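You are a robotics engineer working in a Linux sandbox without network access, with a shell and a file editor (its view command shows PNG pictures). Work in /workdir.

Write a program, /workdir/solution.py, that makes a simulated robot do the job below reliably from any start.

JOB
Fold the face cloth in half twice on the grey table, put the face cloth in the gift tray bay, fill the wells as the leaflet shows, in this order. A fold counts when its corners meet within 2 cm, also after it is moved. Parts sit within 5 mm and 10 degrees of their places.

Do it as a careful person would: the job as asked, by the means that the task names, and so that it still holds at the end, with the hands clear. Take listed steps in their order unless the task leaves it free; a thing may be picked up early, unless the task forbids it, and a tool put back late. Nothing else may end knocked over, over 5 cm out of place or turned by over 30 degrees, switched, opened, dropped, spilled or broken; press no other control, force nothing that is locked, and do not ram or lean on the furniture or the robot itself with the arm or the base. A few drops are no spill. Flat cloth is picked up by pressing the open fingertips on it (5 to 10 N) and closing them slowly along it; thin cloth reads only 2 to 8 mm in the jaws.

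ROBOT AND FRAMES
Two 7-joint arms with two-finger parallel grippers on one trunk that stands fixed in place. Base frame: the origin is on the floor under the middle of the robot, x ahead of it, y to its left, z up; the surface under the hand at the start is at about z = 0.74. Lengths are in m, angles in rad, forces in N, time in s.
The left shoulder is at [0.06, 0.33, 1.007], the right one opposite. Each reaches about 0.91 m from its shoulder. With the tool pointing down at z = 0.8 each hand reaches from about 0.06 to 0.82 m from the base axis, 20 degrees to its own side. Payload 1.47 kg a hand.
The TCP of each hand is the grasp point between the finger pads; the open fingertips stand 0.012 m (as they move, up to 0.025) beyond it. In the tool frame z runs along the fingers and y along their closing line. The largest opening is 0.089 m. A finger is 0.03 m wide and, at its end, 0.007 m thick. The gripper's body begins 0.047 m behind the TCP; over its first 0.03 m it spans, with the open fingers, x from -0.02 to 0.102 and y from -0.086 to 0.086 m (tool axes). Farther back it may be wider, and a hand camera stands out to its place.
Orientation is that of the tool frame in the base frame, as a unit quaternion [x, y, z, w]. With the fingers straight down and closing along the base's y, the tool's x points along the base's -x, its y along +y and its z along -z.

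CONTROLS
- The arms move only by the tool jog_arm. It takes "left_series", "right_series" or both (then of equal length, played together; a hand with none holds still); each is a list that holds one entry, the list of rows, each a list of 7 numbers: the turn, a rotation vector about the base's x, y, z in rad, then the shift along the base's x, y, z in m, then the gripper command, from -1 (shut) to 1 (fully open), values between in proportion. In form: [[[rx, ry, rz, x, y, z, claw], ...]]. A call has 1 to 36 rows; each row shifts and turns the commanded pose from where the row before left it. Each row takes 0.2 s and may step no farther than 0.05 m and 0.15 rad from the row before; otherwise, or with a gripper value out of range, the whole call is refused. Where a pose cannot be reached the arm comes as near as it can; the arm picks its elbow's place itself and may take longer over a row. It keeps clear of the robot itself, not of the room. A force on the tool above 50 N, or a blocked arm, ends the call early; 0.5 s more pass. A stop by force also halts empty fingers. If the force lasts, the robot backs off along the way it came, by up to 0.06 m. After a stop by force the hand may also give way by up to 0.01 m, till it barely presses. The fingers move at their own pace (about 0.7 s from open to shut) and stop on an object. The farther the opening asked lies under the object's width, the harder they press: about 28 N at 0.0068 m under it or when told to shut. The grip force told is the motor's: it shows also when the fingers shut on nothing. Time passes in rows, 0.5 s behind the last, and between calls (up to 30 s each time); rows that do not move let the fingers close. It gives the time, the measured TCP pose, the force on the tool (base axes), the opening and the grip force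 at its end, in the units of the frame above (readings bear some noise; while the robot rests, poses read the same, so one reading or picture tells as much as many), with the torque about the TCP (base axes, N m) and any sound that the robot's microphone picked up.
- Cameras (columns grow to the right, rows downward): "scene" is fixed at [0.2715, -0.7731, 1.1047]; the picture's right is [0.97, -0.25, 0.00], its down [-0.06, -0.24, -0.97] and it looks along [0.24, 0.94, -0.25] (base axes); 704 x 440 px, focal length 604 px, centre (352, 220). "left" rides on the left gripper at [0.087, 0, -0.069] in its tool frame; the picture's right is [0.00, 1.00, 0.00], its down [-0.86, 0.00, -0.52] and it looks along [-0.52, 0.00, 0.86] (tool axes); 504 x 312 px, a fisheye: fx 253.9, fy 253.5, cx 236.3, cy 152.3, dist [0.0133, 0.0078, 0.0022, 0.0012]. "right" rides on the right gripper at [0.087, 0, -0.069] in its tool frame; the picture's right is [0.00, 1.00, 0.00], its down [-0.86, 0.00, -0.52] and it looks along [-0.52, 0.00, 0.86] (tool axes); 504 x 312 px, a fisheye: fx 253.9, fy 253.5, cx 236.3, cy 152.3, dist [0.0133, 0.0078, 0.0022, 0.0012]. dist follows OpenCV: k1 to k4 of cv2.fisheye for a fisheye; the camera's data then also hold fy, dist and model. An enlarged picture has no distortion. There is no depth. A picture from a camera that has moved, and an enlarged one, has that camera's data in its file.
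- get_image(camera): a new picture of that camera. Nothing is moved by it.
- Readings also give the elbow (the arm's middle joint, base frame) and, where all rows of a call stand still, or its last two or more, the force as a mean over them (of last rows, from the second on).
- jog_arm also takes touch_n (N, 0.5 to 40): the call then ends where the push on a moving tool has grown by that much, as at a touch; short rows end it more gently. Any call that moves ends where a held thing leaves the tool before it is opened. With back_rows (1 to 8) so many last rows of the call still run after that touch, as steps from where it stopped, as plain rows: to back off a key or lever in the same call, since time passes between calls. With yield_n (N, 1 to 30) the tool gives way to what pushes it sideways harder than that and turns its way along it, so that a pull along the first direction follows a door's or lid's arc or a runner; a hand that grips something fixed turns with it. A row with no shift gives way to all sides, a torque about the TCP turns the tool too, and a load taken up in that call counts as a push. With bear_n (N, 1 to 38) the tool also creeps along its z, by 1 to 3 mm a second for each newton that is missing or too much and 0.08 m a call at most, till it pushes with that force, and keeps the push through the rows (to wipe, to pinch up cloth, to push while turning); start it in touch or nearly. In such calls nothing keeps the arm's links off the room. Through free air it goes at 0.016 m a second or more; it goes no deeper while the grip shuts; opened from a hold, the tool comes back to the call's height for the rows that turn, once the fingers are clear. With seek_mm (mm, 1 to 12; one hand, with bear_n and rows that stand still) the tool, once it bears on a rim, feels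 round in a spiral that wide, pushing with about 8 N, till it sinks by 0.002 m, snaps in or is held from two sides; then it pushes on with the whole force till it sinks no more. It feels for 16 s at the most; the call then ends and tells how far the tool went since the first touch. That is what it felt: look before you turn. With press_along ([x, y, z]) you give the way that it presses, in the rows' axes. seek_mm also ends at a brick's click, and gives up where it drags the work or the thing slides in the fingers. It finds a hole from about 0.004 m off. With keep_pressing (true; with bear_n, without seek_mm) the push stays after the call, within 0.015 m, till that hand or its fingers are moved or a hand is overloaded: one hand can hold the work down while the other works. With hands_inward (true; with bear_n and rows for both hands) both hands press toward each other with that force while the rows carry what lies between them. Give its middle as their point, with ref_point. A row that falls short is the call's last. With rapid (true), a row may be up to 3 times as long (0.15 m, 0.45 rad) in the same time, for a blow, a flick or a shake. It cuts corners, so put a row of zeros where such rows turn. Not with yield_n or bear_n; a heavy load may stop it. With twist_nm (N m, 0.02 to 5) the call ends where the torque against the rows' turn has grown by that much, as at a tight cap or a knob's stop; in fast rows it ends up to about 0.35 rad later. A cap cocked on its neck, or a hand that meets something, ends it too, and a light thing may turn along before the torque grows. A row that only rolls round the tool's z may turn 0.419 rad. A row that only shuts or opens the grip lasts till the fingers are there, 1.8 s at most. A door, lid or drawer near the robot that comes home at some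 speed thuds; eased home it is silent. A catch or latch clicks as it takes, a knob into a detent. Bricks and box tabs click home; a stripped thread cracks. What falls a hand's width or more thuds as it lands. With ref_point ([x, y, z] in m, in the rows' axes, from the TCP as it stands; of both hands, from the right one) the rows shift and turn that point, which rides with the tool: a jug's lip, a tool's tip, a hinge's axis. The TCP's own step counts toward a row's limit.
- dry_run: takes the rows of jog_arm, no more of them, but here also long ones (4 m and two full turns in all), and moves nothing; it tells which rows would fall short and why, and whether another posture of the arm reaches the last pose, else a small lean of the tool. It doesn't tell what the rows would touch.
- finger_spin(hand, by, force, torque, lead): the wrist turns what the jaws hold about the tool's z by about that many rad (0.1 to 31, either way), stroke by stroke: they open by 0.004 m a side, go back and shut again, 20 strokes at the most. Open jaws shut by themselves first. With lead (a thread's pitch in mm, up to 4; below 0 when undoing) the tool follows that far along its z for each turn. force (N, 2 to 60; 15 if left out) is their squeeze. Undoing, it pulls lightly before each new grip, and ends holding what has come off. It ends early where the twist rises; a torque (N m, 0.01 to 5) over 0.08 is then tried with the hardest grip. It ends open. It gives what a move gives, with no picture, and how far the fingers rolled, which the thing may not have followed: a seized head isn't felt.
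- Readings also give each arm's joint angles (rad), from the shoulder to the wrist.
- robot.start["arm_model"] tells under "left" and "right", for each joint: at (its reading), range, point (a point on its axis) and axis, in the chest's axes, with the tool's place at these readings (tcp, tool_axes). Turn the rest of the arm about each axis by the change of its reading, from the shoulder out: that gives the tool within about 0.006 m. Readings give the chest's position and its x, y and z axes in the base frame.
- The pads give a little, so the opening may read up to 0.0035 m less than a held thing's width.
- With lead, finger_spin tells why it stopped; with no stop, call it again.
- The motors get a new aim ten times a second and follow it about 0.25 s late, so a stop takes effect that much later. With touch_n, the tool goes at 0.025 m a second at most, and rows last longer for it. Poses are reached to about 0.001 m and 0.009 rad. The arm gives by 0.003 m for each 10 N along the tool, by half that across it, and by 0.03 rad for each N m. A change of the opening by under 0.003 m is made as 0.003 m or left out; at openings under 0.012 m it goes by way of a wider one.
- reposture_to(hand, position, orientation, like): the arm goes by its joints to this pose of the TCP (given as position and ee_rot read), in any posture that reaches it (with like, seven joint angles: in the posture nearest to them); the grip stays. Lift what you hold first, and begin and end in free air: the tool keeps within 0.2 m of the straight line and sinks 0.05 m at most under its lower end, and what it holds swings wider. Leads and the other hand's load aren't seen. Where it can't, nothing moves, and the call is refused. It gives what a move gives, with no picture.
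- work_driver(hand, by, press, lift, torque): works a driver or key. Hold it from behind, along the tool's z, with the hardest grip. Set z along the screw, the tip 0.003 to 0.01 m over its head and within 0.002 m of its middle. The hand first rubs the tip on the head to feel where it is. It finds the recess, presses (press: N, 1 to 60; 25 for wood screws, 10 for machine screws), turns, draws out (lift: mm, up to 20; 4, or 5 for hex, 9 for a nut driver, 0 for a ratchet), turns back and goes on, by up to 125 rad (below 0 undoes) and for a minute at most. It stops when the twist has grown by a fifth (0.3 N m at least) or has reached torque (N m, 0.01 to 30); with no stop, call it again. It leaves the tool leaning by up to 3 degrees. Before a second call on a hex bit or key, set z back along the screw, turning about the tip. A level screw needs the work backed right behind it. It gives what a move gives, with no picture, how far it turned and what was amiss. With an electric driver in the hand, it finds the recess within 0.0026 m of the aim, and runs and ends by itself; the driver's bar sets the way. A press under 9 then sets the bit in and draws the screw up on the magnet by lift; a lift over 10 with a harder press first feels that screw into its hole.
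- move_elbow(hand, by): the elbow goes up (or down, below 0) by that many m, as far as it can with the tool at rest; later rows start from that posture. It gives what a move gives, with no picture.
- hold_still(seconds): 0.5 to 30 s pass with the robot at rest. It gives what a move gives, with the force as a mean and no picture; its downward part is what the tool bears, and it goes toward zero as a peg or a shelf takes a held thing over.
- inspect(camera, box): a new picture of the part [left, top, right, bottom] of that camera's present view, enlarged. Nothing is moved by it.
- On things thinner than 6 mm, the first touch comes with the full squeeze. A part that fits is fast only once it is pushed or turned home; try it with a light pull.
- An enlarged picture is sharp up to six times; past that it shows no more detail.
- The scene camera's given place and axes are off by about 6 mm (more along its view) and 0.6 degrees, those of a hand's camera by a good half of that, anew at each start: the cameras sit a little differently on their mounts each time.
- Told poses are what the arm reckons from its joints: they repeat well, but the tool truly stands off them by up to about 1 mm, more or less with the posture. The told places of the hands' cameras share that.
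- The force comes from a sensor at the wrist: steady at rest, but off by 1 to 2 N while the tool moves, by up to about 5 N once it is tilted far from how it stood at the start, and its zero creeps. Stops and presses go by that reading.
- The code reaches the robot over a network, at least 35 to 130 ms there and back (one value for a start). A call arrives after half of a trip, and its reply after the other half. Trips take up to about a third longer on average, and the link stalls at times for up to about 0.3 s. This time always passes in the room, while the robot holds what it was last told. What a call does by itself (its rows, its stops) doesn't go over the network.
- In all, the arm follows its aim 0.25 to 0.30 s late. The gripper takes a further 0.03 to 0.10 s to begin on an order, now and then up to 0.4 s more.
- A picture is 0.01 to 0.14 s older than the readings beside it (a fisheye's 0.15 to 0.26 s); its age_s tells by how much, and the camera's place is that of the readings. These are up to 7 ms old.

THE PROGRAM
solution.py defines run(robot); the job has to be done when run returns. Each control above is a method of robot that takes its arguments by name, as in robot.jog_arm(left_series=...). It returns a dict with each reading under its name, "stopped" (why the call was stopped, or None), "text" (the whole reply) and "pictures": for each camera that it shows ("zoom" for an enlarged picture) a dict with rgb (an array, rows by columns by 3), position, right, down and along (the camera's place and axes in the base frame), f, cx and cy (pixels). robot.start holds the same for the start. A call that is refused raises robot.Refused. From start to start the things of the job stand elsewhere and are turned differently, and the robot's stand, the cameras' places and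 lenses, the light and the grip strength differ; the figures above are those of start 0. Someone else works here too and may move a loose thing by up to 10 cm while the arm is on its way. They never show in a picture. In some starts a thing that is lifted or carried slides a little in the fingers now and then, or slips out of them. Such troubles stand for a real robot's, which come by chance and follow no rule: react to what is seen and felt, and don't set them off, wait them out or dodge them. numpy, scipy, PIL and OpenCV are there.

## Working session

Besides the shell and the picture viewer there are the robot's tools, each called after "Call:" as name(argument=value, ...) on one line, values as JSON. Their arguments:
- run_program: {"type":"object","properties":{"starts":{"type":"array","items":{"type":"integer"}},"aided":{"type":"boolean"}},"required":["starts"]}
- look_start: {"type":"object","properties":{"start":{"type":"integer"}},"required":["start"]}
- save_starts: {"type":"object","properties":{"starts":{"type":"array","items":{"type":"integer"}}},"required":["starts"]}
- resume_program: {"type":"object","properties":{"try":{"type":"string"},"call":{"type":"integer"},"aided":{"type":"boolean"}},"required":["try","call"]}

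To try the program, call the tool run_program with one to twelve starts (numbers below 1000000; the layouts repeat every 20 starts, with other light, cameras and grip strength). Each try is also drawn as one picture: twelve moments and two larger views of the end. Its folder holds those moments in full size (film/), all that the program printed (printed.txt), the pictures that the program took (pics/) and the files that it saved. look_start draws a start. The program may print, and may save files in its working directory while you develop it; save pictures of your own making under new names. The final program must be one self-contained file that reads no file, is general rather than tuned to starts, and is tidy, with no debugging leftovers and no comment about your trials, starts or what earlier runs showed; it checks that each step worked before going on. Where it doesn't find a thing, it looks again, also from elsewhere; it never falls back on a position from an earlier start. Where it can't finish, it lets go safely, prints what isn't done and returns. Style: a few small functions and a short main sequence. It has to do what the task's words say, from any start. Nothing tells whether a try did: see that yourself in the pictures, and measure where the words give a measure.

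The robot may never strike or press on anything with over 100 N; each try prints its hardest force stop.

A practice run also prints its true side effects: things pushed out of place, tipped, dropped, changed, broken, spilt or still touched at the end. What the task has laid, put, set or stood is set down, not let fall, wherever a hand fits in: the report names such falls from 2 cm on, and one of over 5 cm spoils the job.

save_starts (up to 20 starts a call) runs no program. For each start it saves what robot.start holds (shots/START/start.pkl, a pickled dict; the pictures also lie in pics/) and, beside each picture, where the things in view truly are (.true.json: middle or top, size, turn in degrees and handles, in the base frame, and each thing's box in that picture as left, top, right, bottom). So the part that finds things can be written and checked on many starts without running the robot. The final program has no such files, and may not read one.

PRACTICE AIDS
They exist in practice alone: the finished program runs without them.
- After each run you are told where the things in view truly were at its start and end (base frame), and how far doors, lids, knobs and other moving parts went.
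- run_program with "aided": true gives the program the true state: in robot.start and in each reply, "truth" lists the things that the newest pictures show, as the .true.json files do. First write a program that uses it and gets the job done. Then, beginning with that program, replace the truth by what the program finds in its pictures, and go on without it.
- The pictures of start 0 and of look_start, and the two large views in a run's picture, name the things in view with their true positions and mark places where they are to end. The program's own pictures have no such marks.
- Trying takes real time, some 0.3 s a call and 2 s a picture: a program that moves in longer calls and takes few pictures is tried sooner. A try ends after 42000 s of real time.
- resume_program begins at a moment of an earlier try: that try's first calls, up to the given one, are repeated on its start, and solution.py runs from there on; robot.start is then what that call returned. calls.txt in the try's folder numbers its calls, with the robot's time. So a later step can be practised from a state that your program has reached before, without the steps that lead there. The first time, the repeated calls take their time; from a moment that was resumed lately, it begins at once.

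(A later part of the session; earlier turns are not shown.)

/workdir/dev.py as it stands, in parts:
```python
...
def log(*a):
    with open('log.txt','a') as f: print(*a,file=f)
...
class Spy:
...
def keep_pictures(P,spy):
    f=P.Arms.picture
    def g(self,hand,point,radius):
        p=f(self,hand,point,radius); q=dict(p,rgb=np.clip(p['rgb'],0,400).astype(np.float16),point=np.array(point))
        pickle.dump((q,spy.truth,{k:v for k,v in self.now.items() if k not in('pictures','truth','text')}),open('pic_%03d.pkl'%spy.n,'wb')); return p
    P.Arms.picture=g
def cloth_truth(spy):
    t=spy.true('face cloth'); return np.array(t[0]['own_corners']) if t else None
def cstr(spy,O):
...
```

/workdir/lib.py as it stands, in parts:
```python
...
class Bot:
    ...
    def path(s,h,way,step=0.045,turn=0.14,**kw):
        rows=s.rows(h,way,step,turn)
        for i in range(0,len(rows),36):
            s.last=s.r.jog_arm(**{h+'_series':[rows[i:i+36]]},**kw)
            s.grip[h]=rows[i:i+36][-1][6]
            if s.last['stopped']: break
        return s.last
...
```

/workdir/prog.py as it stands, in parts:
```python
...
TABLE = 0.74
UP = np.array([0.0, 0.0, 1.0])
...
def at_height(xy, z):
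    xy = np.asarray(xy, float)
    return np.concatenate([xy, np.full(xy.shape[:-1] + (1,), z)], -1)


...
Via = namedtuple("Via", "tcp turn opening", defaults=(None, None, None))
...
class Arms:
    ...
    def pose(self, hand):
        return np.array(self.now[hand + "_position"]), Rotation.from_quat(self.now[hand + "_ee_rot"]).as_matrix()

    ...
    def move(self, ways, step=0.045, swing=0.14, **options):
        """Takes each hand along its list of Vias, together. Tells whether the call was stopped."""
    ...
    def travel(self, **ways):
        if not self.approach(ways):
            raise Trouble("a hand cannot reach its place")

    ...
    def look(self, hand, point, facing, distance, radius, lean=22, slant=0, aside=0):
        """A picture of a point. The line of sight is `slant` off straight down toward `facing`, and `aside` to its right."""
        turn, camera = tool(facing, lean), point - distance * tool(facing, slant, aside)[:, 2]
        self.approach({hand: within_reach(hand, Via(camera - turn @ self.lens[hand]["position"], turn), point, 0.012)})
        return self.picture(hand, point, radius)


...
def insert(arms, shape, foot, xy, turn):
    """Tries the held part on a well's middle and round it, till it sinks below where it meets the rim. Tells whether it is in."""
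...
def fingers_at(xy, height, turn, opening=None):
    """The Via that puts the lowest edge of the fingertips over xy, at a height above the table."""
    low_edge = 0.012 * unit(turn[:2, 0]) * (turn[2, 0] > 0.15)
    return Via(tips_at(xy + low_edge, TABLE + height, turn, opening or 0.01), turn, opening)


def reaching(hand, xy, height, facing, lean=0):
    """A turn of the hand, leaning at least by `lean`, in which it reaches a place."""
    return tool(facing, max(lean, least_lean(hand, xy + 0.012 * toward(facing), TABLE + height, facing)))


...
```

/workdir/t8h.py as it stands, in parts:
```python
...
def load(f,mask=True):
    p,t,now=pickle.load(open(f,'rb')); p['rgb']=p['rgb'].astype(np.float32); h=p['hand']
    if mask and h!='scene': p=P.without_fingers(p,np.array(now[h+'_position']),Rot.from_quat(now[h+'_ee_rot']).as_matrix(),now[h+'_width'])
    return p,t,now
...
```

```bash
cd /workdir; for s in 174 194; do echo "== $s"; cut -c1-170 runs/026_start$s/log.txt | head -90; done
```

```text
== 174
33 t=47 cloth folds 0 rag 1 L172 W154 a62 | -131,94,3 -205,33,3 -170,-68,3 -51,40,7 open 0.25 top 80
REPOSTURE 44 right
62 t=97.6 shake_out  -> [0.4802 0.4259]
65 t=100 cloth folds 0 rag 1 L305 W183 a100 | -295,358,3 -274,106,4 -183,276,4 -186,456,3 open 0.48 top 42
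87-96 t=136 sight_stray 0.65 balm at [599 279  10] tilt 91 head 174 | true tilt 90 yaw -96 err [0 1 1]
96-105 t=147 sight_stray 0.65 balm at [599 278  11] tilt 86 head 174 | true tilt 90 yaw -96 err [0 0 2]
105-108 t=151 settled balm at [599 278   9] tilt 90 head -5 | true tilt 90 yaw -96 err [0 0 0]
115-118 t=169 set_down purple True [ 0.3702 -0.1506]
125-128 t=187 set_down vial True [0.3782 0.0614]
135-138 t=203 set_down balm True [0.4742 0.0734]
145-148 t=217 set_down green True [ 0.4822 -0.2106]
148-157 t=227 sight_stray 0.66 balm at [599 278  11] tilt 92 head -5 | true tilt 90 yaw -96 err [0 0 2]
157-160 t=230 settled balm at [599 278   9] tilt 90 head -5 | true tilt 90 yaw -96 err [0 0 0]
164-165 t=240 grip [-0.0119  0.      0.0246] w18.0 [-5. 40.]
160-169 t=252 move_aside [ 0.443  -0.2792] TURN
169-178 t=261 sight_stray 0.72 balm at [ 441 -280   11] tilt 88 head 89 | true tilt 90 yaw -1 err [0 0 2]
178-181 t=265 settled balm at [ 441 -280    9] tilt 90 head 89 | true tilt 90 yaw -1 err [0 0 0]
184-185 t=274 grip [ 0.0078 -0.      0.0224] w18.0 [ 89. -30.]
181-188 t=281 tip_over facing 89
188-197 t=288 sight_stray 1.00 balm at [ 440 -280   32] tilt 0 head 0 | true tilt 0 yaw 1 err [-1  0  0]
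197-200 t=291 settled balm at [ 440 -280   32] tilt 0 head 0 | true tilt 0 yaw 1 err [-1  0  0]
66-200 t=291 tidy_up filled 0 missing []
207-210 t=309 set_down vial True [ 0.4462 -0.1266]
217-220 t=323 set_down balm True [ 0.4182 -0.0386]
221 t=325.2 make_room  -> [0.4568 0.4426]
224 t=328 cloth folds 0 rag 0 L304 W184 a101 | -295,358,3 -274,106,4 -183,276,4 -186,456,3 open 0.48 top 42
230 t=344.3 drag  -> [0.6763 0.1537]
233 t=348 cloth folds 0 rag 1 L202 W262 a57 | -197,-13,3 -42,-162,20 -44,11,4 -171,143,3 open 0.46 top 40
239 t=359.8 drag  -> [0.4402 0.202 ]
242 t=363 cloth folds 0 rag 1 L262 W216 a131 | -361,71,3 -227,-145,15 -90,-18,16 -251,188,3 open 0.69 top 34
248 t=381.7 shake_out  -> [0.4802 0.2959]
251 t=384 cloth folds 0 rag 1 L298 W160 a83 | -174,191,3 -293,32,3 -176,116,3 -182,329,3 open 0.46 top 35
257 t=399.2 shake_out  -> [0.4802 0.2959]
260 t=402 cloth folds 0 rag 1 L250 W160 a50 | -263,96,10 -150,303,16 -136,221,4 -308,102,4 open 0.41 top 41
266 t=421.7 shake_out  -> [0.4802 0.2959]
269 t=424 cloth folds 0 rag 1 L263 W160 a65 | -238,88,8 -149,299,12 -135,244,3 -271,57,7 open 0.46 top 35
275 t=440.1 shake_out  -> [0.4802 0.2959]
278 t=443 cloth folds 0 rag 1 L279 W162 a66 | -252,98,3 -162,329,3 -148,149,7 -272,74,7 open 0.41 top 46
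284 t=459.1 drag  -> [0.4252 0.1084]
287 t=462 cloth folds 0 rag 1 L259 W202 a96 | -255,-122,6 -282,98,3 -183,-41,7 -306,-165,6 open 0.43 top 39
293 t=473.6 drag  -> [0.4057 0.2893]
296 t=476 cloth folds 0 rag 1 L257 W185 a116 | -158,65,3 -316,254,3 -180,203,6 -218,10,3 open 0.46 top 39
302 t=491.9 drag  -> [0.3902 0.1716]
305 t=495 cloth folds 0 rag 1 L264 W201 a100 | -215,-113,3 -299,144,3 -175,33,6 -284,-122,3 open 0.48 top 40
311 t=507.1 drag  -> [0.4252 0.2443]
314 t=510 cloth folds 0 rag 1 L235 W171 a59 | -250,-95,3 -234,172,3 -154,24,6 -345,-71,4 open 0.45 top 42
320 t=521.8 drag  -> [0.4502 0.2889]
323 t=524 cloth folds 0 rag 1 L177 W228 a111 | -312,-47,3 -167,175,3 -162,5,6 -382,21,4 open 0.45 top 43
335 t=540.0 take_corners  -> True
341 t=549.8 lay_lower_half  -> None
347 t=559.4 lay_lower_half  -> None
353 t=571 cloth folds 0 rag 1 L199 W192 a96 | -317,8,3 -136,154,3 -163,-12,6 -203,10,3 open 0.43 top 28
365 t=586.8 take_corners  -> True
371 t=596.7 lay_lower_half  -> None
377 t=606.3 lay_lower_half  -> None
383 t=617 cloth folds 0 rag 1 L202 W184 a95 | -302,25,3 -140,158,3 -164,-11,5 -201,3,3 open 0.44 top 29
395 t=633.1 take_corners  -> True
401 t=642.9 lay_lower_half  -> None
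407 t=652.6 lay_lower_half  -> None
413 t=665 cloth folds 0 rag 1 L214 W179 a93 | -276,75,3 -146,143,7 -152,-25,3 -224,-29,3 open 0.50 top 30
425 t=684.3 take_corners  -> True
431 t=694.1 lay_lower_half  -> None
437 t=703.7 lay_lower_half  -> None
443 t=715 cloth folds 0 rag 1 L217 W176 a94 | -282,61,3 -149,151,10 -153,-26,3 -222,-34,3 open 0.49 top 32
455 t=734.0 take_corners  -> True
461 t=743.8 lay_lower_half  -> None
467 t=753.6 lay_lower_half  -> None
473 t=763 cloth folds 0 rag 1 L225 W174 a94 | -271,83,3 -151,161,9 -156,-31,3 -222,-33,3 open 0.51 top 32
479 t=779.5 shake_out  -> [0.4802 0.2959]
482 t=782 cloth folds 0 rag 1 L258 W173 a101 | -202,64,4 -201,182,3 -186,326,26 -312,121,29 open 0.38 top 48
487 t=796.1 shake_out  -> [0.4802 0.2959]
490 t=799 cloth folds 0 rag 1 L262 W162 a98 | -205,61,4 -197,178,3 -193,324,26 -311,119,28 open 0.38 top 48
495 t=808.7 shake_out  -> [0.4802 0.2959]
498 t=812 cloth folds 0 rag 1 L262 W161 a99 | -204,59,4 -196,174,3 -195,321,26 -312,117,28 open 0.38 top 47
504 t=829.5 shake_out  -> [0.4802 0.2959]
507 t=832 cloth folds 0 rag 1 L185 W158 a115 | -154,22,17 -179,10,3 -241,163,28 -293,-43,3 open 0.24 top 82
512 t=841.8 shake_out  -> [0.4802 0.2959]
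515 t=845 cloth folds 0 rag 1 L185 W165 a114 | -156,8,6 -181,10,3 -242,165,25 -301,-44,3 open 0.25 top 69
520 t=855.5 shake_out  -> [0.4802 0.2959]
523 t=859 cloth folds 0 rag 1 L188 W166 a114 | -149,5,8 -177,12,3 -239,169,24 -300,-41,3 open 0.26 top 70
528 t=868.8 shake_out  -> [0.4802 0.2959]
531 t=872 cloth folds 0 rag 1 L187 W163 a117 | -167,-3,6 -196,9,3 -253,167,24 -307,-49,3 open 0.26 top 70
537 t=888.7 shake_out  -> [0.4802 0.2959]
PRINT 537 cloth_into_bay: the face cloth would not fold
546 t=899 cloth folds 0 rag 1 L290 W142 a61 | -100,276,9 -207,237,3 -327,52,8 -186,92,3 open 0.48 top 45
548 t=901.3 make_room  -> [0.4785 0.34  ]
551 t=904 cloth folds 0 rag 1 L291 W142 a61 | -100,276,9 -207,237,3 -327,52,8 -186,92,3 open 0.48 top 45
557 t=924.7 shake_out  -> [0.4802 0.2964]
560 t=928 cloth folds 0 rag 1 L228 W245 a119 | -182,333,4 -254,141,3 -317,61,3 -233,76,18 open 0.50 top 29
566 t=942.4 shake_out  -> [0.4802 0.2964]
== 194
REPOSTURE 17 right
36 t=48 cloth folds 0 rag 1 L170 W155 a59 | -131,94,3 -205,33,3 -170,-68,3 -51,40,7 open 0.25 top 80
62 t=93.0 shake_out  -> [0.4796 0.4253]
65 t=96 cloth folds 0 rag 1 L306 W183 a100 | -290,334,3 -249,107,8 -193,252,4 -188,455,3 open 0.48 top 40
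87-96 t=131 sight_stray 0.20 balm at [459  69  51] tilt 167 head -65 | true tilt 0 yaw 87 err [66 60 19]
96-105 t=143 sight_stray 0.11 balm at [541 154  32] tilt 146 head 57 | true tilt 0 yaw 87 err [148 145   0]
105-114 t=153 sight_stray 0.40 balm at [763  20  73] tilt 126 head -61 | true tilt 0 yaw 87 err [370  11  41]
114-123 t=163 sight_stray 0.47 balm at [794 -47  22] tilt 89 head -101 | true tilt 0 yaw -18 err [328 186 -10]
123-123 t=163 settled None
130-133 t=179 set_down purple True [ 0.3696 -0.1512]
140-143 t=196 set_down vial True [0.3736 0.0608]
150-153 t=211 set_down balm True [0.4776 0.0688]
160-163 t=224 set_down green True [ 0.4816 -0.2112]
REPOSTURE 164 right
163-175 t=238 sight_stray 0.47 balm at [ 783 -116   19] tilt 89 head 79 | true tilt 0 yaw -18 err [ 306 -185  -13]
175-184 t=249 sight_stray 0.48 balm at [ 798 -165   64] tilt 150 head 167 | true tilt 0 yaw -18 err [ 321 -234   32]
184-184 t=249 settled None
188-189 t=257 grip None w0.0 [40. 17.]
184-190 t=259 move_aside [ 0.7984 -0.1653] free
190-199 t=268 sight_stray 0.38 balm at [854 -58  94] tilt 97 head 74 | true tilt 0 yaw -18 err [ 377 -127   62]
199-208 t=278 sight_stray 0.36 balm at [872  26  67] tilt 156 head 4 | true tilt 0 yaw -18 err [395 -43  35]
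208-217 t=289 sight_stray 0.40 balm at [ 786 -107   25] tilt 97 head 76 | true tilt 0 yaw -18 err [ 309 -176   -7]
217-226 t=298 sight_stray 0.44 balm at [ 801 -166   64] tilt 29 head -12 | true tilt 0 yaw -18 err [ 324 -235   32]
226-235 t=308 sight_stray 0.39 balm at [ 783 -138   21] tilt 91 head 78 | true tilt 0 yaw -18 err [ 306 -207  -11]
235-244 t=318 sight_stray 0.39 balm at [802 -45  10] tilt 89 head 80 | true tilt 0 yaw -18 err [ 325 -114  -22]
244-253 t=329 sight_stray 0.37 balm at [ 649 -388   39] tilt 146 head -119 | true tilt 0 yaw 87 err [ 256 -397    7]
253-262 t=339 sight_stray 0.31 balm at [ 500 -322   22] tilt 92 head 0 | true tilt 0 yaw 87 err [ 107 -331  -10]
262-271 t=347 sight_stray 0.22 balm at [ 450 -124   71] tilt 99 head -114 | true tilt 0 yaw 87 err [  57 -133   39]
271-280 t=357 sight_stray 0.41 balm at [764  24  73] tilt 47 head 129 | true tilt 0 yaw -18 err [287 -45  41]
280-289 t=367 sight_stray 0.46 balm at [797 -47  22] tilt 94 head 78 | true tilt 0 yaw -18 err [ 320 -116  -10]
289-289 t=367 settled None
293-294 t=376 grip None w0.0 [78. 35.]
289-295 t=378 move_aside [ 0.7967 -0.0472] TURN
295-304 t=386 sight_stray 0.50 balm at [ 787 -121   18] tilt 88 head 79 | true tilt 0 yaw -18 err [ 310 -190  -14]
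304-313 t=397 sight_stray 0.51 balm at [ 804 -167   63] tilt 29 head -11 | true tilt 0 yaw -18 err [ 327 -236   31]
313-313 t=397 settled None
317-318 t=404 grip None w0.0 [40. 18.]
313-319 t=405 move_aside [ 0.8036 -0.1669] free
319-328 t=414 sight_stray 0.38 balm at [872 -90  79] tilt 47 head 159 | true tilt 0 yaw -18 err [ 395 -159   47]
328-337 t=422 sight_stray 0.39 balm at [ 857 -110   83] tilt 129 head 56 | true tilt 0 yaw -18 err [ 380 -179   51]
337-346 t=433 sight_stray 0.42 balm at [ 792 -130   19] tilt 71 head 85 | true tilt 0 yaw -18 err [ 315 -199  -13]
346-355 t=442 sight_stray 0.45 balm at [ 810 -168   63] tilt 149 head 167 | true tilt 0 yaw -18 err [ 333 -237   31]
355-355 t=442 settled None
359-360 t=450 grip None w0.0 [40. 20.]
355-361 t=451 move_aside [ 0.8099 -0.1682] free
361-370 t=460 sight_stray 0.43 balm at [887 -95  72] tilt 23 head 159 | true tilt 0 yaw -18 err [ 410 -164   40]
370-379 t=469 sight_stray 0.47 balm at [ 865 -121   74] tilt 96 head -95 | true tilt 0 yaw -18 err [ 388 -190   42]
379-379 t=469 settled None
383-384 t=476 grip None w0.0 [77. 50.]
379-385 t=478 move_aside [ 0.8646 -0.1208] TURN
385-394 t=486 sight_stray 0.41 balm at [ 838 -181   44] tilt 151 head 177 | true tilt 0 yaw -18 err [ 361 -250   12]
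394-403 t=495 sight_stray 0.42 balm at [ 890 -149   88] tilt 45 head -144 | true tilt 0 yaw -18 err [ 413 -218   56]
403-412 t=504 sight_stray 0.39 balm at [ 823 -122   31] tilt 110 head 66 | true tilt 0 yaw -18 err [ 346 -191   -1]
412-421 t=515 sight_stray 0.48 balm at [ 827 -157   20] tilt 111 head -88 | true tilt 0 yaw -18 err [ 350 -226  -12]
421-421 t=515 settled None
425-426 t=523 grip None w0.0 [90. 35.]
421-427 t=525 move_aside [ 0.8271 -0.1569] TURN
427-436 t=534 sight_stray 0.38 balm at [ 900 -108   83] tilt 126 head 40 | true tilt 0 yaw -18 err [ 423 -177   51]
436-445 t=544 sight_stray 0.44 balm at [ 887 -153   91] tilt 104 head -87 | true tilt 0 yaw -18 err [ 410 -222   59]
445-454 t=556 sight_stray 0.00 None
454-463 t=565 sight_stray 0.39 balm at [ 825 -119   30] tilt 70 head -112 | true tilt 0 yaw -18 err [ 348 -188   -2]
463-472 t=575 sight_stray 0.50 balm at [ 829 -156   18] tilt 73 head 90 | true tilt 0 yaw -18 err [ 352 -225  -14]
472-475 t=579 settled balm at [ 829 -156    9] tilt 90 head 90 | true tilt 0 yaw -18 err [ 352 -225  -23]
479-480 t=586 grip None w0.0 [90. 35.]
475-481 t=588 move_aside [ 0.8291 -0.1563] TURN
66-481 t=588 tidy_up filled 0 missing ['balm']
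488-491 t=603 set_down vial True [ 0.4456 -0.1272]
498-501 t=617 set_down balm True [ 0.4176 -0.0392]
502 t=618.7 make_room  -> [0.4626 0.4425]
505 t=621 cloth folds 0 rag 1 L307 W183 a100 | -290,334,3 -249,107,8 -193,252,4 -188,455,3 open 0.48 top 40
511 t=633.4 drag  -> [0.6803 0.1871]
514 t=637 cloth folds 0 rag 1 L216 W272 a63 | -172,3,3 -3,-139,6 -42,20,3 -177,164,3 open 0.49 top 38
520 t=649.7 drag  -> [0.5557 0.1802]
523 t=653 cloth folds 0 rag 1 L209 W258 a58 | -231,32,9 -54,-137,9 -42,18,3 -183,167,3 open 0.55 top 45
529 t=666.0 drag  -> [0.5975 0.3132]
532 t=669 cloth folds 0 rag 1 L213 W255 a87 | -216,22,8 19,23,10 -56,119,4 -238,181,3 open 0.55 top 39
538 t=683.2 drag  -> [0.4496 0.2133]
541 t=687 cloth folds 0 rag 1 L229 W260 a66 | -349,23,5 -145,-118,9 -75,61,4 -300,181,3 open 0.74 top 30
547 t=698.2 drag  -> [0.5271 0.3261]
550 t=701 cloth folds 0 rag 1 L210 W262 a100 | -276,42,3 -19,61,10 -50,223,8 -310,203,3 open 0.68 top 39
556 t=716.8 drag  -> [0.448  0.3816]
559 t=720 cloth folds 0 rag 1 L221 W240 a121 | -253,40,4 -109,213,6 -130,281,10 -365,170,3 open 0.60 top 41
565 t=732.0 drag  -> [0.6597 0.2478]
568 t=735 cloth folds 0 rag 1 L254 W210 a84 | -58,-61,3 -11,189,10 -178,218,10 -222,-41,3 open 0.67 top 38
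574 t=752.3 shake_out  -> [0.4796 0.2953]
577 t=755 cloth folds 0 rag 0 L273 W274 a124 | -185,186,3 -183,348,3 -284,198,3 -252,-31,9 open 0.80 top 25
583 t=770.5 shake_out  -> [0.4796 0.2953]
586 t=773 cloth folds 0 rag 1 L254 W216 a45 | -239,109,8 -224,65,3 -353,132,3 -191,331,30 open 0.51 top 36
590 t=780.2 take_corners  -> False
598 t=791 cloth folds 0 rag 1 L253 W218 a45 | -239,109,8 -224,65,3 -353,132,3 -191,331,30 open 0.51 top 36
```

```bash
cd /workdir; for s in 163 165 166 170; do echo "== $s"; cut -c1-150 runs/026_start$s/log.txt | grep -v "insert True took [0-4]\.\|fill .* True\|cloth folds [01]\|take_\|lay_lower\|second_f\|drag"; done
```

```text
== 163
   !! 1 left hand out of reach, approached as far as the arm can: row 6 (row 6: the arm would meet the robot's body; short by 0.004 m and 0.087 rad)
REPOSTURE 1 left
REPOSTURE 4 right
47-50 t=74 set_down balm True [0.4681 0.1165]
51 t=77.0 make_room  -> [0.6288 0.3641]
98 t=156 cloth folds 2 rag 0 L148 W143 a94 | at -233,256: 3,-6,3 -1,1,24 4,7,20 -6,0,11 SPREAD 13/22 open 0.27 top 35
106 t=170 cloth folds 2 rag 0 L148 W142 a-181 | at -390,285: 8,3,3 -1,-1,23 -7,4,18 -1,-5,9 SPREAD 15/22 open 0.27 top 34
119 t=200 cloth folds 2 rag 0 L152 W145 a88 | at -22,-163: 1,-4,7 1,-4,28 2,7,23 -5,2,15 SPREAD 11/21 open 0.26 top 38
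135-146 t=238 fill orange False
167-170 t=266 settled orange at [525 -71  12] tilt 0 head 0 | true tilt 0 yaw -134 err [0 1 0]
146-170 t=266 tidy_up filled 1 missing []
DROP 196 6 [0.5274 0.1426 0.7484]
185-197 t=303 fill yellow False
218-221 t=331 settled yellow at [507 182  12] tilt 0 head 0 | true tilt 0 yaw -84 err [-1  0  0]
197-221 t=331 tidy_up filled 2 missing []
DROP 292 12 [ 0.6406 -0.0878  0.7721]
281-293 t=434 fill vial False
314-323 t=468 sight_stray 1.00 vial at [609 -88  34] tilt 0 head 0 | true tilt 0 yaw 99 err [ -1  -1 -14]
323-323 t=468 settled None
326-327 t=476 grip [-0.0004 -0.      0.0255] w24.8 [60. -0.]
323-330 t=483 move_aside [ 0.5282 -0.0877] free
330-339 t=491 sight_stray 1.00 vial at [530 -88  34] tilt 0 head 0 | true tilt 0 yaw 39 err [0 0 0]
339-342 t=493 settled vial at [530 -88  34] tilt 0 head 0 | true tilt 0 yaw 39 err [0 0 0]
293-342 t=493 tidy_up filled 6 missing []
LOST 383 h64 after 4.1 of 15 rows at [ -87 -447   32] w0.0 stopped in row 16 (right hand): the held thing left the tool; the comm
   part balm [ -1   0 -28] tilt 0
372-386 t=557 fill balm False
398 note_wells lost [] gained ['balm']
386-407 t=582 tidy_up filled 9 missing []
DROP 418 9 [ 0.5344 -0.02    0.7565]
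407-419 t=598 fill balm False
419-440 t=621 tidy_up filled 9 missing []
END t=684 red 1/0/0/y0 ora 1/0/0/y1 yel 1/0/0/y2 gre 2/0/0/y-7 blu 1/0/0/y-1 pur 1/0/0/y1 via 1/0/0 via 0/0/0 bal 1/0/0 bal 1/0/0 bal 1/0/0
cloth at -22,-162: 1,-5,7 1,-5,28 2,6,23 -5,2,15 SPREAD 11/21 open 0.26 top 38
== 165
35 t=47.6 make_room  -> [0.6782 0.3135]
82 t=120 cloth folds 2 rag 0 L148 W142 a93 | at -226,264: 0,-6,3 -1,-1,24 2,7,19 -3,0,9 SPREAD 13/21 open 0.26 top 36
90 t=132 cloth folds 2 rag 0 L148 W141 a-180 | at -394,335: 6,0,2 1,0,21 -7,3,16 1,-2,7 SPREAD 13/19 open 0.27 top 34
103 t=161 cloth folds 2 rag 0 L152 W144 a91 | at -18,-160: 0,-7,7 0,-2,27 2,9,21 -1,2,13 SPREAD 16/21 open 0.27 top 37
   140 orange w37.6 [3.1 0.2 0.8] tilt 0 MISS insert True took 13.1 foot z -0.0
LOST 152 h25 after 1.2 of 24 rows at [-350 -108    5] w0.0 stopped in row 3 (right hand): the held thing left the tool; the comma
   part yellow [ 9  0 -5] tilt 0
141-155 t=230 fill yellow False
176-179 t=256 settled yellow at [468 212  12] tilt 0 head 0 | true tilt 0 yaw -62 err [ 0 -3  0]
155-179 t=256 tidy_up filled 2 missing []
LOST 190 h25 after 2.8 of 24 rows at [-215 -145   28] w0.0 stopped in row 11 (right hand): the held thing left the tool; the comm
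   part yellow [ -8  10 -28] tilt 0
179-193 t=274 fill yellow False
214-217 t=303 settled yellow at [585 174  12] tilt 0 head 0 | true tilt 0 yaw -63 err [-1 -2  0]
193-217 t=303 tidy_up filled 2 missing []
   253 green w37.6 [-0.1 -0.5  0.4] tilt 1 MISS insert True took 11.9 foot z -0.1
   275 blue w37.6 [ 1.2  0.2 -0.5] tilt 0 MISS insert True took 12.9 foot z 0.2
   299 purple w35.7 [ 2.5 -0.4 -0.1] tilt 2 MISS insert True took 16.3 foot z 1.0
   323 vial w18.5 [ 0.1 -0.3  0.7] tilt 1 MISS insert True took 17.3 foot z -0.3
   377 balm w18.1 [-0.7 -0.6  0.3] tilt 0 MISS insert True took 16.2 foot z -0.4
   398 balm w18.1 [ 1.   0.6 -0.4] tilt 1 MISS insert True took 12.0 foot z -0.2
END t=572 red 0/0/0/y2 ora 2/0/0/y-1 yel 2/0/0/y3 gre 1/0/0/y2 blu 1/0/0/y-1 pur 2/0/0/y-3 via 1/0/0 via 2/0/0 bal 1/0/0 bal 2/0/0 bal 1/0/0
cloth at -16,-161: 0,-7,7 0,-2,27 1,8,21 -1,1,13 SPREAD 15/20 open 0.27 top 37
== 166
41-44 t=62 set_down balm True [0.5268 0.1662]
45 t=65.4 make_room  -> [0.6793 0.3135]
92 t=135 cloth folds 2 rag 0 L148 W142 a91 | at -224,255: 1,-3,3 0,-4,25 2,6,22 -3,0,13 SPREAD 10/22 open 0.27 top 36
100 t=148 cloth folds 2 rag 0 L147 W141 a-182 | at -389,335: 4,2,3 3,-1,23 -7,2,19 -1,-2,11 SPREAD 11/20 open 0.27 top 33
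113 t=176 cloth folds 2 rag 0 L149 W146 a92 | at -19,-160: 0,0,7 1,-9,27 1,4,25 -2,4,17 SPREAD 13/21 open 0.26 top 37
LOST 155 h25 after 3.1 of 21 rows at [-196 -309   33] w0.0 stopped in row 13 (right hand): the held thing left the tool; the comm
   part yellow [-29  38 -34] tilt 0
144-158 t=237 fill yellow False
179-182 t=265 settled yellow at [585  39  12] tilt 0 head 0 | true tilt 0 yaw 86 err [ 1 -1  0]
158-182 t=265 tidy_up filled 2 missing []
182-193 t=279 fill yellow False
214-217 t=306 settled yellow at [549 122  12] tilt 0 head 0 | true tilt 0 yaw 83 err [ 1 -2  0]
193-217 t=306 tidy_up filled 2 missing []
   232 yellow w34.4 [ 4.8 -0.1  0.8] tilt 6 insert False took 4.5 foot z 7.0
217-233 t=331 fill yellow False
254-263 t=362 sight_stray 0.81 yellow at [797 -33  25] tilt 25 head 168 | true tilt 25 yaw 3 err [1 0 2]
263-263 t=362 settled None
266-267 t=372 grip [-0.0071  0.      0.0242] w38.4 [30. 24.]
263-270 t=380 move_aside [0.5826 0.0406] free
270-279 t=388 sight_stray 0.69 yellow at [582  42  14] tilt 4 head 8 | true tilt 0 yaw -82 err [0 0 2]
279-282 t=391 settled yellow at [582  42  12] tilt 0 head 0 | true tilt 0 yaw -82 err [0 0 0]
233-282 t=391 tidy_up filled 2 missing []
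LOST 308 h25 after 2.4 of 11 rows at [-185 -392   37] w0.0 stopped in row 9 (right hand): the held thing left the tool; the comma
   part green [-38  13 -38] tilt 0
297-311 t=428 fill green False
332-335 t=452 settled green at [586 -68  12] tilt 0 head 0 | true tilt 0 yaw -110 err [0 0 0]
311-335 t=452 tidy_up filled 3 missing []
LOST 421 h64 after 1.8 of 15 rows at [-236 -468   17] w0.0 stopped in row 6 (right hand): the held thing left the tool; the comma
   part balm [-51  -7 -17] tilt 0
410-424 t=568 fill balm False
424-445 t=589 tidy_up filled 8 missing []
END t=672 red 1/0/0/y2 ora 1/0/0/y-2 yel 1/0/0/y3 gre 1/0/0/y4 blu 1/0/0/y1 pur 0/0/0/y1 via 1/0/0 via 1/0/0 bal 0/0/0 bal 0/0/0 bal 1/0/0
cloth at -17,-162: 0,1,7 1,-8,27 1,5,25 -2,4,17 SPREAD 13/21 open 0.27 top 37
== 170
REPOSTURE 17 right
63-66 t=92 set_down vial True [ 0.3227 -0.0567]
73-76 t=110 set_down balm True [ 0.4307 -0.1047]
77 t=112.3 make_room  -> [0.5288 0.2121]
124 t=184 cloth folds 2 rag 0 L145 W140 a93 | at -229,253: 2,-5,5 -3,-3,23 4,6,20 -2,1,12 SPREAD 11/18 open 0.27 top 37
132 t=197 cloth folds 2 rag 0 L145 W139 a-180 | at -400,433: 6,1,0 2,-3,19 -7,4,12 -1,-2,5 SPREAD 13/19 open 0.27 top 33
145 t=225 cloth folds 2 rag 0 L148 W143 a90 | at -20,-156: 0,-3,8 -2,-6,26 3,6,22 0,3,15 SPREAD 13/18 open 0.26 top 37
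   175 red w38.1 [1.1 0.3 0.4] tilt 0 MISS insert True took 26.1 foot z -0.2
   196 orange w38.1 [-0.2  0.   0.2] tilt 0 MISS insert True took 12.5 foot z 0.0
   223 yellow w38.1 [0.7 0.  0.5] tilt 0 MISS insert True took 21.5 foot z -0.4
   256 blue w38.1 [ 0.  -0.3  0. ] tilt 0 MISS insert True took 8.1 foot z 0.2
   293 vial w18.4 [ 2.3 -0.  -0.4] tilt 1 MISS insert True took 12.4 foot z -0.1
   326 balm w18.4 [-0.3 -0.4 -0.1] tilt 1 MISS insert True took 8.0 foot z 0.0
   348 balm w18.0 [ 2.2 -0.6  0.5] tilt 1 MISS insert True took 13.7 foot z 0.0
   369 balm w18.4 [ 1.7 -0.6  1.4] tilt 1 MISS insert True took 12.7 foot z -1.3
END t=569 red 1/0/0/y2 ora 2/0/0/y0 yel 1/0/0/y-3 gre 1/0/0/y-5 blu 2/0/0/y2 pur 2/0/0/y-2 via 0/0/0 via 1/0/0 bal 1/0/0 bal 1/0/0 bal 1/0/0
cloth at -19,-156: 0,-4,8 -2,-7,26 3,6,22 0,3,15 SPREAD 13/18 open 0.26 top 37
```

```bash
cd /workdir; for s in 168; do echo "== $s"; cut -c1-130 runs/026_start$s/log.txt | grep -v "insert True took [0-4]\.\|cloth folds [01]\|take_\|lay_lower\|second_f\|drag" | head -50; done
```

```text
== 168
41-44 t=64 set_down vial True [0.4198 0.0674]
45 t=67.0 make_room  -> [0.629  0.2139]
92 t=140 cloth folds 2 rag 0 L147 W143 a91 | at -219,256: 1,-5,3 -4,-1,24 4,6,21 -2,1,11 SPREAD 11/21 open 0.27 top 38
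100 t=153 cloth folds 2 rag 0 L148 W142 a-180 | at -396,433: 7,1,1 1,-4,21 -6,4,16 0,-2,8 SPREAD 13/21 open 0.28 top 35
113 t=183 cloth folds 2 rag 0 L151 W144 a92 | at -22,-159: -1,-6,7 -1,-5,27 2,7,22 -1,3,15 SPREAD 13/20 open 0.26 top 38
114-129 t=210 fill red True
129-144 t=232 fill orange True
DROP 155 11 [ 0.6633 -0.0556  0.7922]
144-156 t=248 fill yellow False
REPOSTURE 178 right
177-189 t=288 sight_stray 0.44 yellow at [622 -67  24] tilt 70 head -178 | true tilt 1 yaw -172 err [-17 -33 -13]
   !! 196 right hand out of reach, approached as far as the arm can: row 1 (row 1: the arm can't take that pose from this posture;
REPOSTURE 196 right
189-201 t=302 sight_stray 0.43 yellow at [622 -66  21] tilt 80 head 168 | true tilt 1 yaw -172 err [-17 -32 -16]
201-210 t=314 sight_stray 0.43 yellow at [621 -69  26] tilt 78 head 179 | true tilt 1 yaw -172 err [-18 -35 -11]
210-219 t=324 sight_stray 0.44 yellow at [731 -68  22] tilt 75 head 1 | true tilt 1 yaw -172 err [ 92 -34 -15]
219-228 t=334 sight_stray 0.44 yellow at [730 -69  25] tilt 73 head -3 | true tilt 1 yaw -172 err [ 91 -35 -12]
228-237 t=345 sight_stray 0.47 yellow at [623 -68  21] tilt 36 head -80 | true tilt 1 yaw -172 err [-16 -34 -16]
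237-246 t=356 sight_stray 0.44 yellow at [625 -68  22] tilt 17 head -69 | true tilt 1 yaw -172 err [-14 -34 -15]
246-255 t=366 sight_stray 0.46 yellow at [728 -68  23] tilt 82 head -4 | true tilt 1 yaw -172 err [ 89 -34 -14]
255-264 t=375 sight_stray 0.44 yellow at [730 -67  21] tilt 76 head -1 | true tilt 1 yaw -172 err [ 91 -33 -16]
264-273 t=385 sight_stray 0.00 None
273-282 t=394 sight_stray 0.37 yellow at [658  38  25] tilt 101 head 7 | true tilt 1 yaw -172 err [ 19  72 -12]
282-291 t=406 sight_stray 0.39 yellow at [616  31  24] tilt 79 head -173 | true tilt 1 yaw -172 err [-23  65 -13]
291-300 t=414 sight_stray 0.00 None
300-309 t=424 sight_stray 0.33 yellow at [697  34  96] tilt 15 head -152 | true tilt 1 yaw -172 err [58 68 59]
309-318 t=434 sight_stray 0.34 yellow at [ 623 -335   19] tilt 91 head -95 | true tilt 1 yaw -172 err [ -16 -301  -18]
318-327 t=446 sight_stray 0.35 yellow at [ 758 -386   22] tilt 80 head -87 | true tilt 1 yaw -172 err [ 119 -352  -15]
327-336 t=456 sight_stray 0.00 None
336-345 t=465 sight_stray 0.00 None
345-354 t=474 sight_stray 0.00 None
354-363 t=482 sight_stray 0.00 None
363-372 t=491 sight_stray 0.33 balm at [859 -76  32] tilt 91 head -93 | true tilt 0 yaw 28 err [326  28   0]
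372-381 t=500 sight_stray 1.00 balm at [ 521 -229   32] tilt 0 head 0 | true tilt 0 yaw -156 err [0 0 0]
   !! 385 right hand out of reach, approached as far as the arm can: row 2 (row 2: the arm would meet the robot's body; short by 0
381-390 t=511 sight_stray 1.00 balm at [ 521 -229   32] tilt 0 head 0 | true tilt 0 yaw -156 err [0 0 0]
390-393 t=514 settled balm at [ 521 -229   32] tilt 0 head 0 | true tilt 0 yaw -156 err [0 0 0]
156-393 t=514 tidy_up filled 2 missing ['yellow']
393-393 t=514 fill yellow False
414-423 t=548 sight_stray 0.44 yellow at [732 -68  26] tilt 73 head 1 | true tilt 1 yaw -172 err [ 93 -34 -11]
423-432 t=559 sight_stray 0.44 yellow at [731 -67  23] tilt 72 head -2 | true tilt 1 yaw -172 err [ 92 -33 -14]
432-441 t=570 sight_stray 0.44 yellow at [620 -66  20] tilt 82 head 172 | true tilt 1 yaw -172 err [-19 -32 -17]
441-450 t=580 sight_stray 0.44 yellow at [622 -69  26] tilt 76 head 178 | true tilt 1 yaw -172 err [-17 -35 -11]
450-459 t=589 sight_stray 0.44 yellow at [731 -68  22] tilt 77 head 1 | true tilt 1 yaw -172 err [ 92 -34 -15]
459-468 t=600 sight_stray 0.44 yellow at [730 -69  27] tilt 69 head -2 | true tilt 1 yaw -172 err [ 91 -35 -10]
468-477 t=612 sight_stray 0.48 yellow at [624 -68  21] tilt 34 head -94 | true tilt 1 yaw -172 err [-15 -34 -16]
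477-486 t=622 sight_stray 0.46 yellow at [625 -69  24] tilt 30 head -41 | true tilt 1 yaw -172 err [-14 -35 -13]
486-495 t=633 sight_stray 0.45 yellow at [731 -68  22] tilt 81 head -5 | true tilt 1 yaw -172 err [ 92 -34 -15]
495-504 t=643 sight_stray 0.44 yellow at [730 -69  25] tilt 72 head -4 | true tilt 1 yaw -172 err [ 91 -35 -12]
504-513 t=652 sight_stray 0.00 None
```

```bash
cd /workdir; ls runs/026_start161 runs/026_start161/film | head -90 | tr '\n' ' '; sed -n 60,110p runs/026_start161/calls.txt | cut -c1-100 | tail -12; cat pp.py; python -c "
import pickle,glob
p,t,n=pickle.load(open('runs/026_start161/pic_103.pkl','rb'))
print([x for x in t if 'cloth' in x['name']])"
```

```text
runs/026_start161: calls.txt film film.png log.txt pic_004.pkl pic_007.pkl pic_010.pkl pic_013.pkl pic_016.pkl pic_019.pkl pic_022.pkl pic_026.pkl pic_029.pkl pic_033.pkl pic_038.pkl pic_047.pkl pic_051.pkl pic_056.pkl pic_065.pkl pic_067.pkl pic_073.pkl pic_082.pkl pic_090.pkl pic_093.pkl pic_103.pkl pic_110.pkl pic_113.pkl pic_125.pkl pic_128.pkl pic_140.pkl pic_143.pkl pic_155.pkl pic_158.pkl pic_170.pkl pic_173.pkl pic_185.pkl pic_188.pkl pic_200.pkl pic_203.pkl pic_215.pkl pic_218.pkl pic_230.pkl pic_233.pkl pic_245.pkl pic_248.pkl pic_260.pkl pic_263.pkl pic_275.pkl pic_278.pkl pic_281.pkl pic_287.pkl pics printed.txt solution.py texts.txt  runs/026_start161/film: 00_0s.png 01_26s.png 02_48s.png 03_74s.png 04_98s.png 05_123s.png 06_144s.png 07_180s.png 08_228s.png 09_283s.png 10_351s.png 11_414s.png 99 156.3 s jog_arm
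100 158.7 s jog_arm
101 160.7 s jog_arm
102 161.8 s hold_still
103 161.8 s inspect
104 164.6 s jog_arm
105 167.0 s jog_arm
106 168.3 s jog_arm
107 170.3 s reposture_to
108 171.5 s jog_arm
109 172.6 s hold_still
110 172.7 s inspect
"""pp.py cols h run/pic_*.pkl -> v/a.png"""
import sys,pickle,numpy as np,cv2
from PIL import Image
cols,h=int(sys.argv[1]),int(sys.argv[2]); ims=[]
for f in sys.argv[3:]:
    p=pickle.load(open(f,'rb'))[0]; im=np.clip(p['rgb'].astype(np.float32),0,255).astype(np.uint8)
    im=cv2.resize(im,(int(im.shape[1]*h/im.shape[0]),h),interpolation=cv2.INTER_AREA)
    cv2.putText(im,f.split('/')[-2][4:]+' '+f.split('_')[-1][:3],(3,14),0,.5,(255,0,255),1); ims.append(im)
w=max(i.shape[1] for i in ims); rows=(len(ims)+cols-1)//cols
out=np.zeros((rows*h,cols*w,3),np.uint8)
for k,i in enumerate(ims): out[k//cols*h:k//cols*h+h,k%cols*w:k%cols*w+i.shape[1]]=i
Image.fromarray(out).save('v/a.png'); print(out.shape)
[{'name': 'face cloth', 'centre': [0.727, -0.013, 0.757], 'corners': [[0.657, 0.053, 0.769], [0.659, -0.077, 0.75], [0.795, -0.08, 0.765], [0.791, 0.061, 0.763]], 'top_z': 0.778, 'own_corners': [[0.787, 0.047, 0.747], [0.787, 0.052, 0.767], [0.791, 0.061, 0.763], [0.786, 0.056, 0.755]], 'lies_open': 0.27}]
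```

View /workdir/runs/026_start161/film.png

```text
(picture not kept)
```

```bash
cd /workdir; cat >> dev.py <<'EOF'
def resumed(P,spy):
    """Arms for a resumed try"""
    st=dict(spy.hold_still(seconds=.5)); st['pictures']={h:spy.get_image(camera=h)['pictures'][h] for h in('left','right','scene')}; spy.start=st
    return P.Arms(spy)
EOF
cat > solution.py <<'EOF'
import sys; sys.path.insert(0,'/workdir')
import prog as P, dev
from dev import *
from prog import Via, UP, TABLE
def run(robot):
    spy=Spy(robot); arms=resumed(P,spy); O=np.array([.809,.211]); keep_pictures(P,spy)
    def show(tag):
        spy.get_image(camera='left'); log(tag,cstr(spy,O))
    show('start'); c=cloth_truth(spy)[:,:2].mean(0)
    arms.look('left',P.at_height(c,.755),-70,.16,.07,60,50)
    for inset,force in ((.022,6),(.022,15),(.008,15),(.008,30),(.04,30)):
        xy=c-inset; turn=P.reaching('left',xy,.0,-45)
        arms.travel(left=P.fingers_at(xy,.08,turn,.012))
        arms.move({'left':[P.fingers_at(xy,.04,turn,.012),Via()]})
        arms.move({'left':[P.fingers_at(xy,.0,turn,.012)]},touch_n=3)
        arms.move({'left':[Via()]*12},bear_n=force,press_along=[0,0,-1])
        show('pressed %.3f %d tip z %.1f'%(inset,force,(arms.pose('left')[0][2]-P.fingers_at(xy,0,turn,.012).tcp[2])*1000))
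        arms.move({'left':[Via(arms.pose('left')[0]+.07*UP),Via()]}); spy.hold_still(seconds=1)
        show('   after')
    arms.look('left',P.at_height(c,.755),-70,.16,.07,60,50); show('end')
EOF
```

```text
(no output)
```

Call:
resume_program(try="026_start161", call=103, aided=true)

```text
start 161: the program ran to its end; ended at 227 s after 55 calls; force stops 0; side effects: face cloth is still touched; picture: runs/027_start161/film.png
truly, at the start (base frame, m): face cloth middle [0.66, 0.234, 0.76], its own corners [[0.676, 0.307, 0.743], [0.604, 0.244, 0.743], [0.636, 0.093, 0.743], [0.762, 0.294, 0.744]], 36% lying open; grey table top [0.809, 0.211, 0.74], turned -90.0 degrees; gift tray bay top [0.726, -0.009, 0.744], turned -90.0 degrees; yellow guest soap middle [0.579, 0.034, 0.752], turned 156.0 degrees; orange guest soap middle [0.525, -0.276, 0.752], turned 79.0 degrees; red guest soap middle [0.568, 0.101, 0.752], turned -31.0 degrees; purple guest soap middle [0.497, 0.105, 0.752], turned -23.0 degrees; blue guest soap middle [0.516, -0.14, 0.752], turned 87.0 degrees; green guest soap middle [0.54, -0.044, 0.752], turned -143.0 degrees; bath oil vial middle [0.569, -0.222, 0.774], turned 165.0 degrees; bath oil vial middle [0.47, -0.245, 0.774], turned 148.0 degrees; lip balm stick middle [0.568, -0.128, 0.772], turned 81.0 degrees; lip balm stick middle [0.463, -0.183, 0.772], turned -126.0 degrees; lip balm stick middle [0.463, -0.071, 0.772], turned 82.0 degrees; yellow soap strip middle [0.699, -0.336, 0.747], turned -1.0 degrees
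truly, at the end (base frame, m): face cloth middle [0.727, 0.071, 0.756], its own corners [[0.786, 0.135, 0.746], [0.772, 0.139, 0.752], [0.78, 0.149, 0.748], [0.786, 0.145, 0.748]], 26% lying open; grey table top [0.809, 0.211, 0.74], turned -90.0 degrees; gift tray bay top [0.725, 0.083, 0.744], turned -86.0 degrees; yellow guest soap middle [0.579, 0.034, 0.752], turned 156.0 degrees; orange guest soap middle [0.525, -0.276, 0.752], turned 79.0 degrees; red guest soap middle [0.568, 0.101, 0.752], turned -31.0 degrees; purple guest soap middle [0.497, 0.105, 0.752], turned -23.0 degrees; blue guest soap middle [0.516, -0.14, 0.752], turned 87.0 degrees; green guest soap middle [0.54, -0.044, 0.752], turned -143.0 degrees; bath oil vial middle [0.569, -0.222, 0.774], turned 165.0 degrees; bath oil vial middle [0.47, -0.245, 0.774], turned 148.0 degrees; lip balm stick middle [0.568, -0.128, 0.772], turned 81.0 degrees; lip balm stick middle [0.463, -0.183, 0.772], turned -126.0 degrees; lip balm stick middle [0.463, -0.071, 0.772], turned 82.0 degrees; gift tray middle [0.731, 0.006, 0.752], turned -86.0 degrees; gift leaflet middle [0.965, 0.047, 0.873], turned -85.0 degrees
```

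```bash
cd /workdir; d=$(ls -d runs/* | tail -1); echo $d; cat $d/log.txt; python pp.py 2 500 $d/pic_*.pkl
```

```text
runs/027_start161
start at -21,-157: -1,-7,7 -1,-2,27 3,7,23 -2,2,15 SPREAD 14/21 open 0.27 top 38
pressed 0.022 6 tip z 15.5 at -18,-164: 1,-8,6 -1,-3,22 3,7,19 -1,2,11 SPREAD 15/19 open 0.28 top 36
   after at -17,-165: 0,-7,7 0,-2,27 3,7,23 -2,3,15 SPREAD 14/21 open 0.28 top 37
pressed 0.022 15 tip z 13.8 at -16,-166: 0,-7,6 -2,-2,22 2,8,20 -1,3,11 SPREAD 15/20 open 0.28 top 37
   after at -16,-164: -1,-8,7 0,-3,28 3,7,23 -2,2,16 SPREAD 15/22 open 0.28 top 37
pressed 0.008 15 tip z 12.0 at -14,-165: -1,-8,5 0,-2,14 4,8,10 -2,2,7 SPREAD 16/17 open 0.27 top 36
   after at -14,-164: -2,-8,7 1,-2,28 3,7,23 -2,2,15 SPREAD 15/22 open 0.28 top 37
pressed 0.008 30 tip z 7.5 at -9,-169: -2,-6,5 -1,-5,11 4,7,8 -2,3,5 SPREAD 14/14 open 0.26 top 37
   after at -11,-164: -2,-8,7 2,-1,27 3,6,21 -2,2,14 SPREAD 14/21 open 0.26 top 37
pressed 0.040 30 tip z 12.2 at -8,-167: -1,-7,7 0,-1,30 2,6,26 -2,2,18 SPREAD 13/23 open 0.26 top 37
   after at -10,-164: -2,-8,7 2,0,27 3,7,21 -2,2,14 SPREAD 15/21 open 0.26 top 37
end at -28,-69: 5,-7,6 -9,-3,12 -1,7,8 5,3,8 SPREAD 15/15 open 0.26 top 35
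(500, 1000, 3)/workdir/pp.py:6: RuntimeWarning: invalid value encountered in cast
  p=pickle.load(open(f,'rb'))[0]; im=np.clip(p['rgb'].astype(np.float32),0,255).astype(np.uint8)
```

View /workdir/v/a.png

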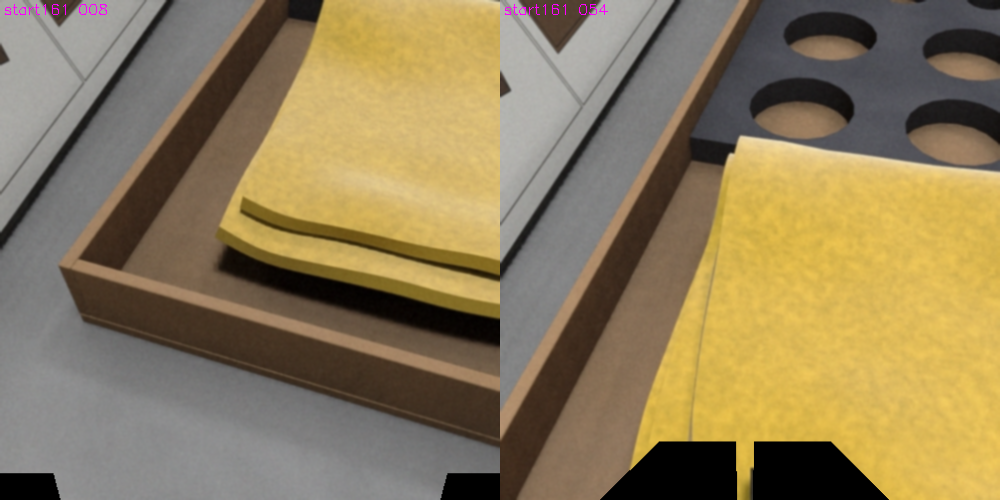

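```bash
cd /workdir; tail -5 runs/027_start161/texts.txt | cut -c1-400
```

```text
51 reposture_to real 13.4 {'hand': 'left', 'position': [np.float64(0.7521880930869302), np.float64(0.15404362971532995), np.float64(0.91)], 'like': [np.float64(-1.0), 0.5, np.float64(1.0), 2, 0, 1, 0], 'orientation': [0.7094064799162224, -0.4967317648921541, 0.4095760221444959, 0.28678821817552297]} time: 224.4 | left_position: [0.7521, 0.154, 0.9097] | left_ft_force: [-0.2, 1.6, 0.6] | left_width
52 jog_arm real 9.0 {'left_series': 5, 'rapid': True} time: 226.0 | left_position: [0.7538, 0.1525, 0.7744] | left_ft_force: [-7.3, 2.6, 34.4] | left_width: 0.012 | left_gripper_force: 2.1 | right_position: [0.4486, -0.4299, 1.1004] | right_ft_force: [0.3, 0.0, 0.1] | right_width: 0.0883 | right_gripper_force: 0.0
53 hold_still real 12.8 {'seconds': 0.5} time: 227.1 | left_position: [0.7543, 0.1526, 0.7744] | left_ft_force: [-5.8, 1.8, 33.9] | left_mean force: [-6.27, 2.09, 33.91] | left_width: 0.012 | left_gripper_force: 1.7 | right_position: [0.4486, -0.4299, 1.1003] | right_ft_force: [0.0, 0.2, 0.1] | right_mean force: [0.12, 0.15, 0.19] | right_width: 0.0883 | right_gripper_force: 0.1
54 inspect real 2.1 {'camera': 'left', 'box': [143, 0, 332, 188]} 2.23 times; it has an f, cx and cy of its own
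55 get_image real 2.5 {'camera': 'left'} taken
```

```bash
cd /workdir; ls runs/026_start174/pic_* | head -22 | tr '\n' ' '; python pp.py 4 330 runs/026_start174/pic_0{07,10,13,26,29,33,39,42,48,51,54,65}.pkl 2>&1 | tail -1
```

```text
runs/026_start174/pic_004.pkl runs/026_start174/pic_007.pkl runs/026_start174/pic_010.pkl runs/026_start174/pic_013.pkl runs/026_start174/pic_016.pkl runs/026_start174/pic_019.pkl runs/026_start174/pic_022.pkl runs/026_start174/pic_026.pkl runs/026_start174/pic_029.pkl runs/026_start174/pic_033.pkl runs/026_start174/pic_037.pkl runs/026_start174/pic_040.pkl runs/026_start174/pic_043.pkl runs/026_start174/pic_049.pkl runs/026_start174/pic_052.pkl runs/026_start174/pic_055.pkl runs/026_start174/pic_065.pkl runs/026_start174/pic_069.pkl runs/026_start174/pic_072.pkl runs/026_start174/pic_075.pkl runs/026_start174/pic_078.pkl runs/026_start174/pic_081.pkl FileNotFoundError: [Errno 2] No such file or directory: 'runs/026_start174/pic_039.pkl'
```

```bash
cd /workdir; python pp.py 3 400 runs/026_start174/pic_0{07,26,29,33,49,52,55,65}.pkl runs/026_start194/pic_065.pkl 2>&1 | tail -1
```

```text
(1200, 1200, 3)
```

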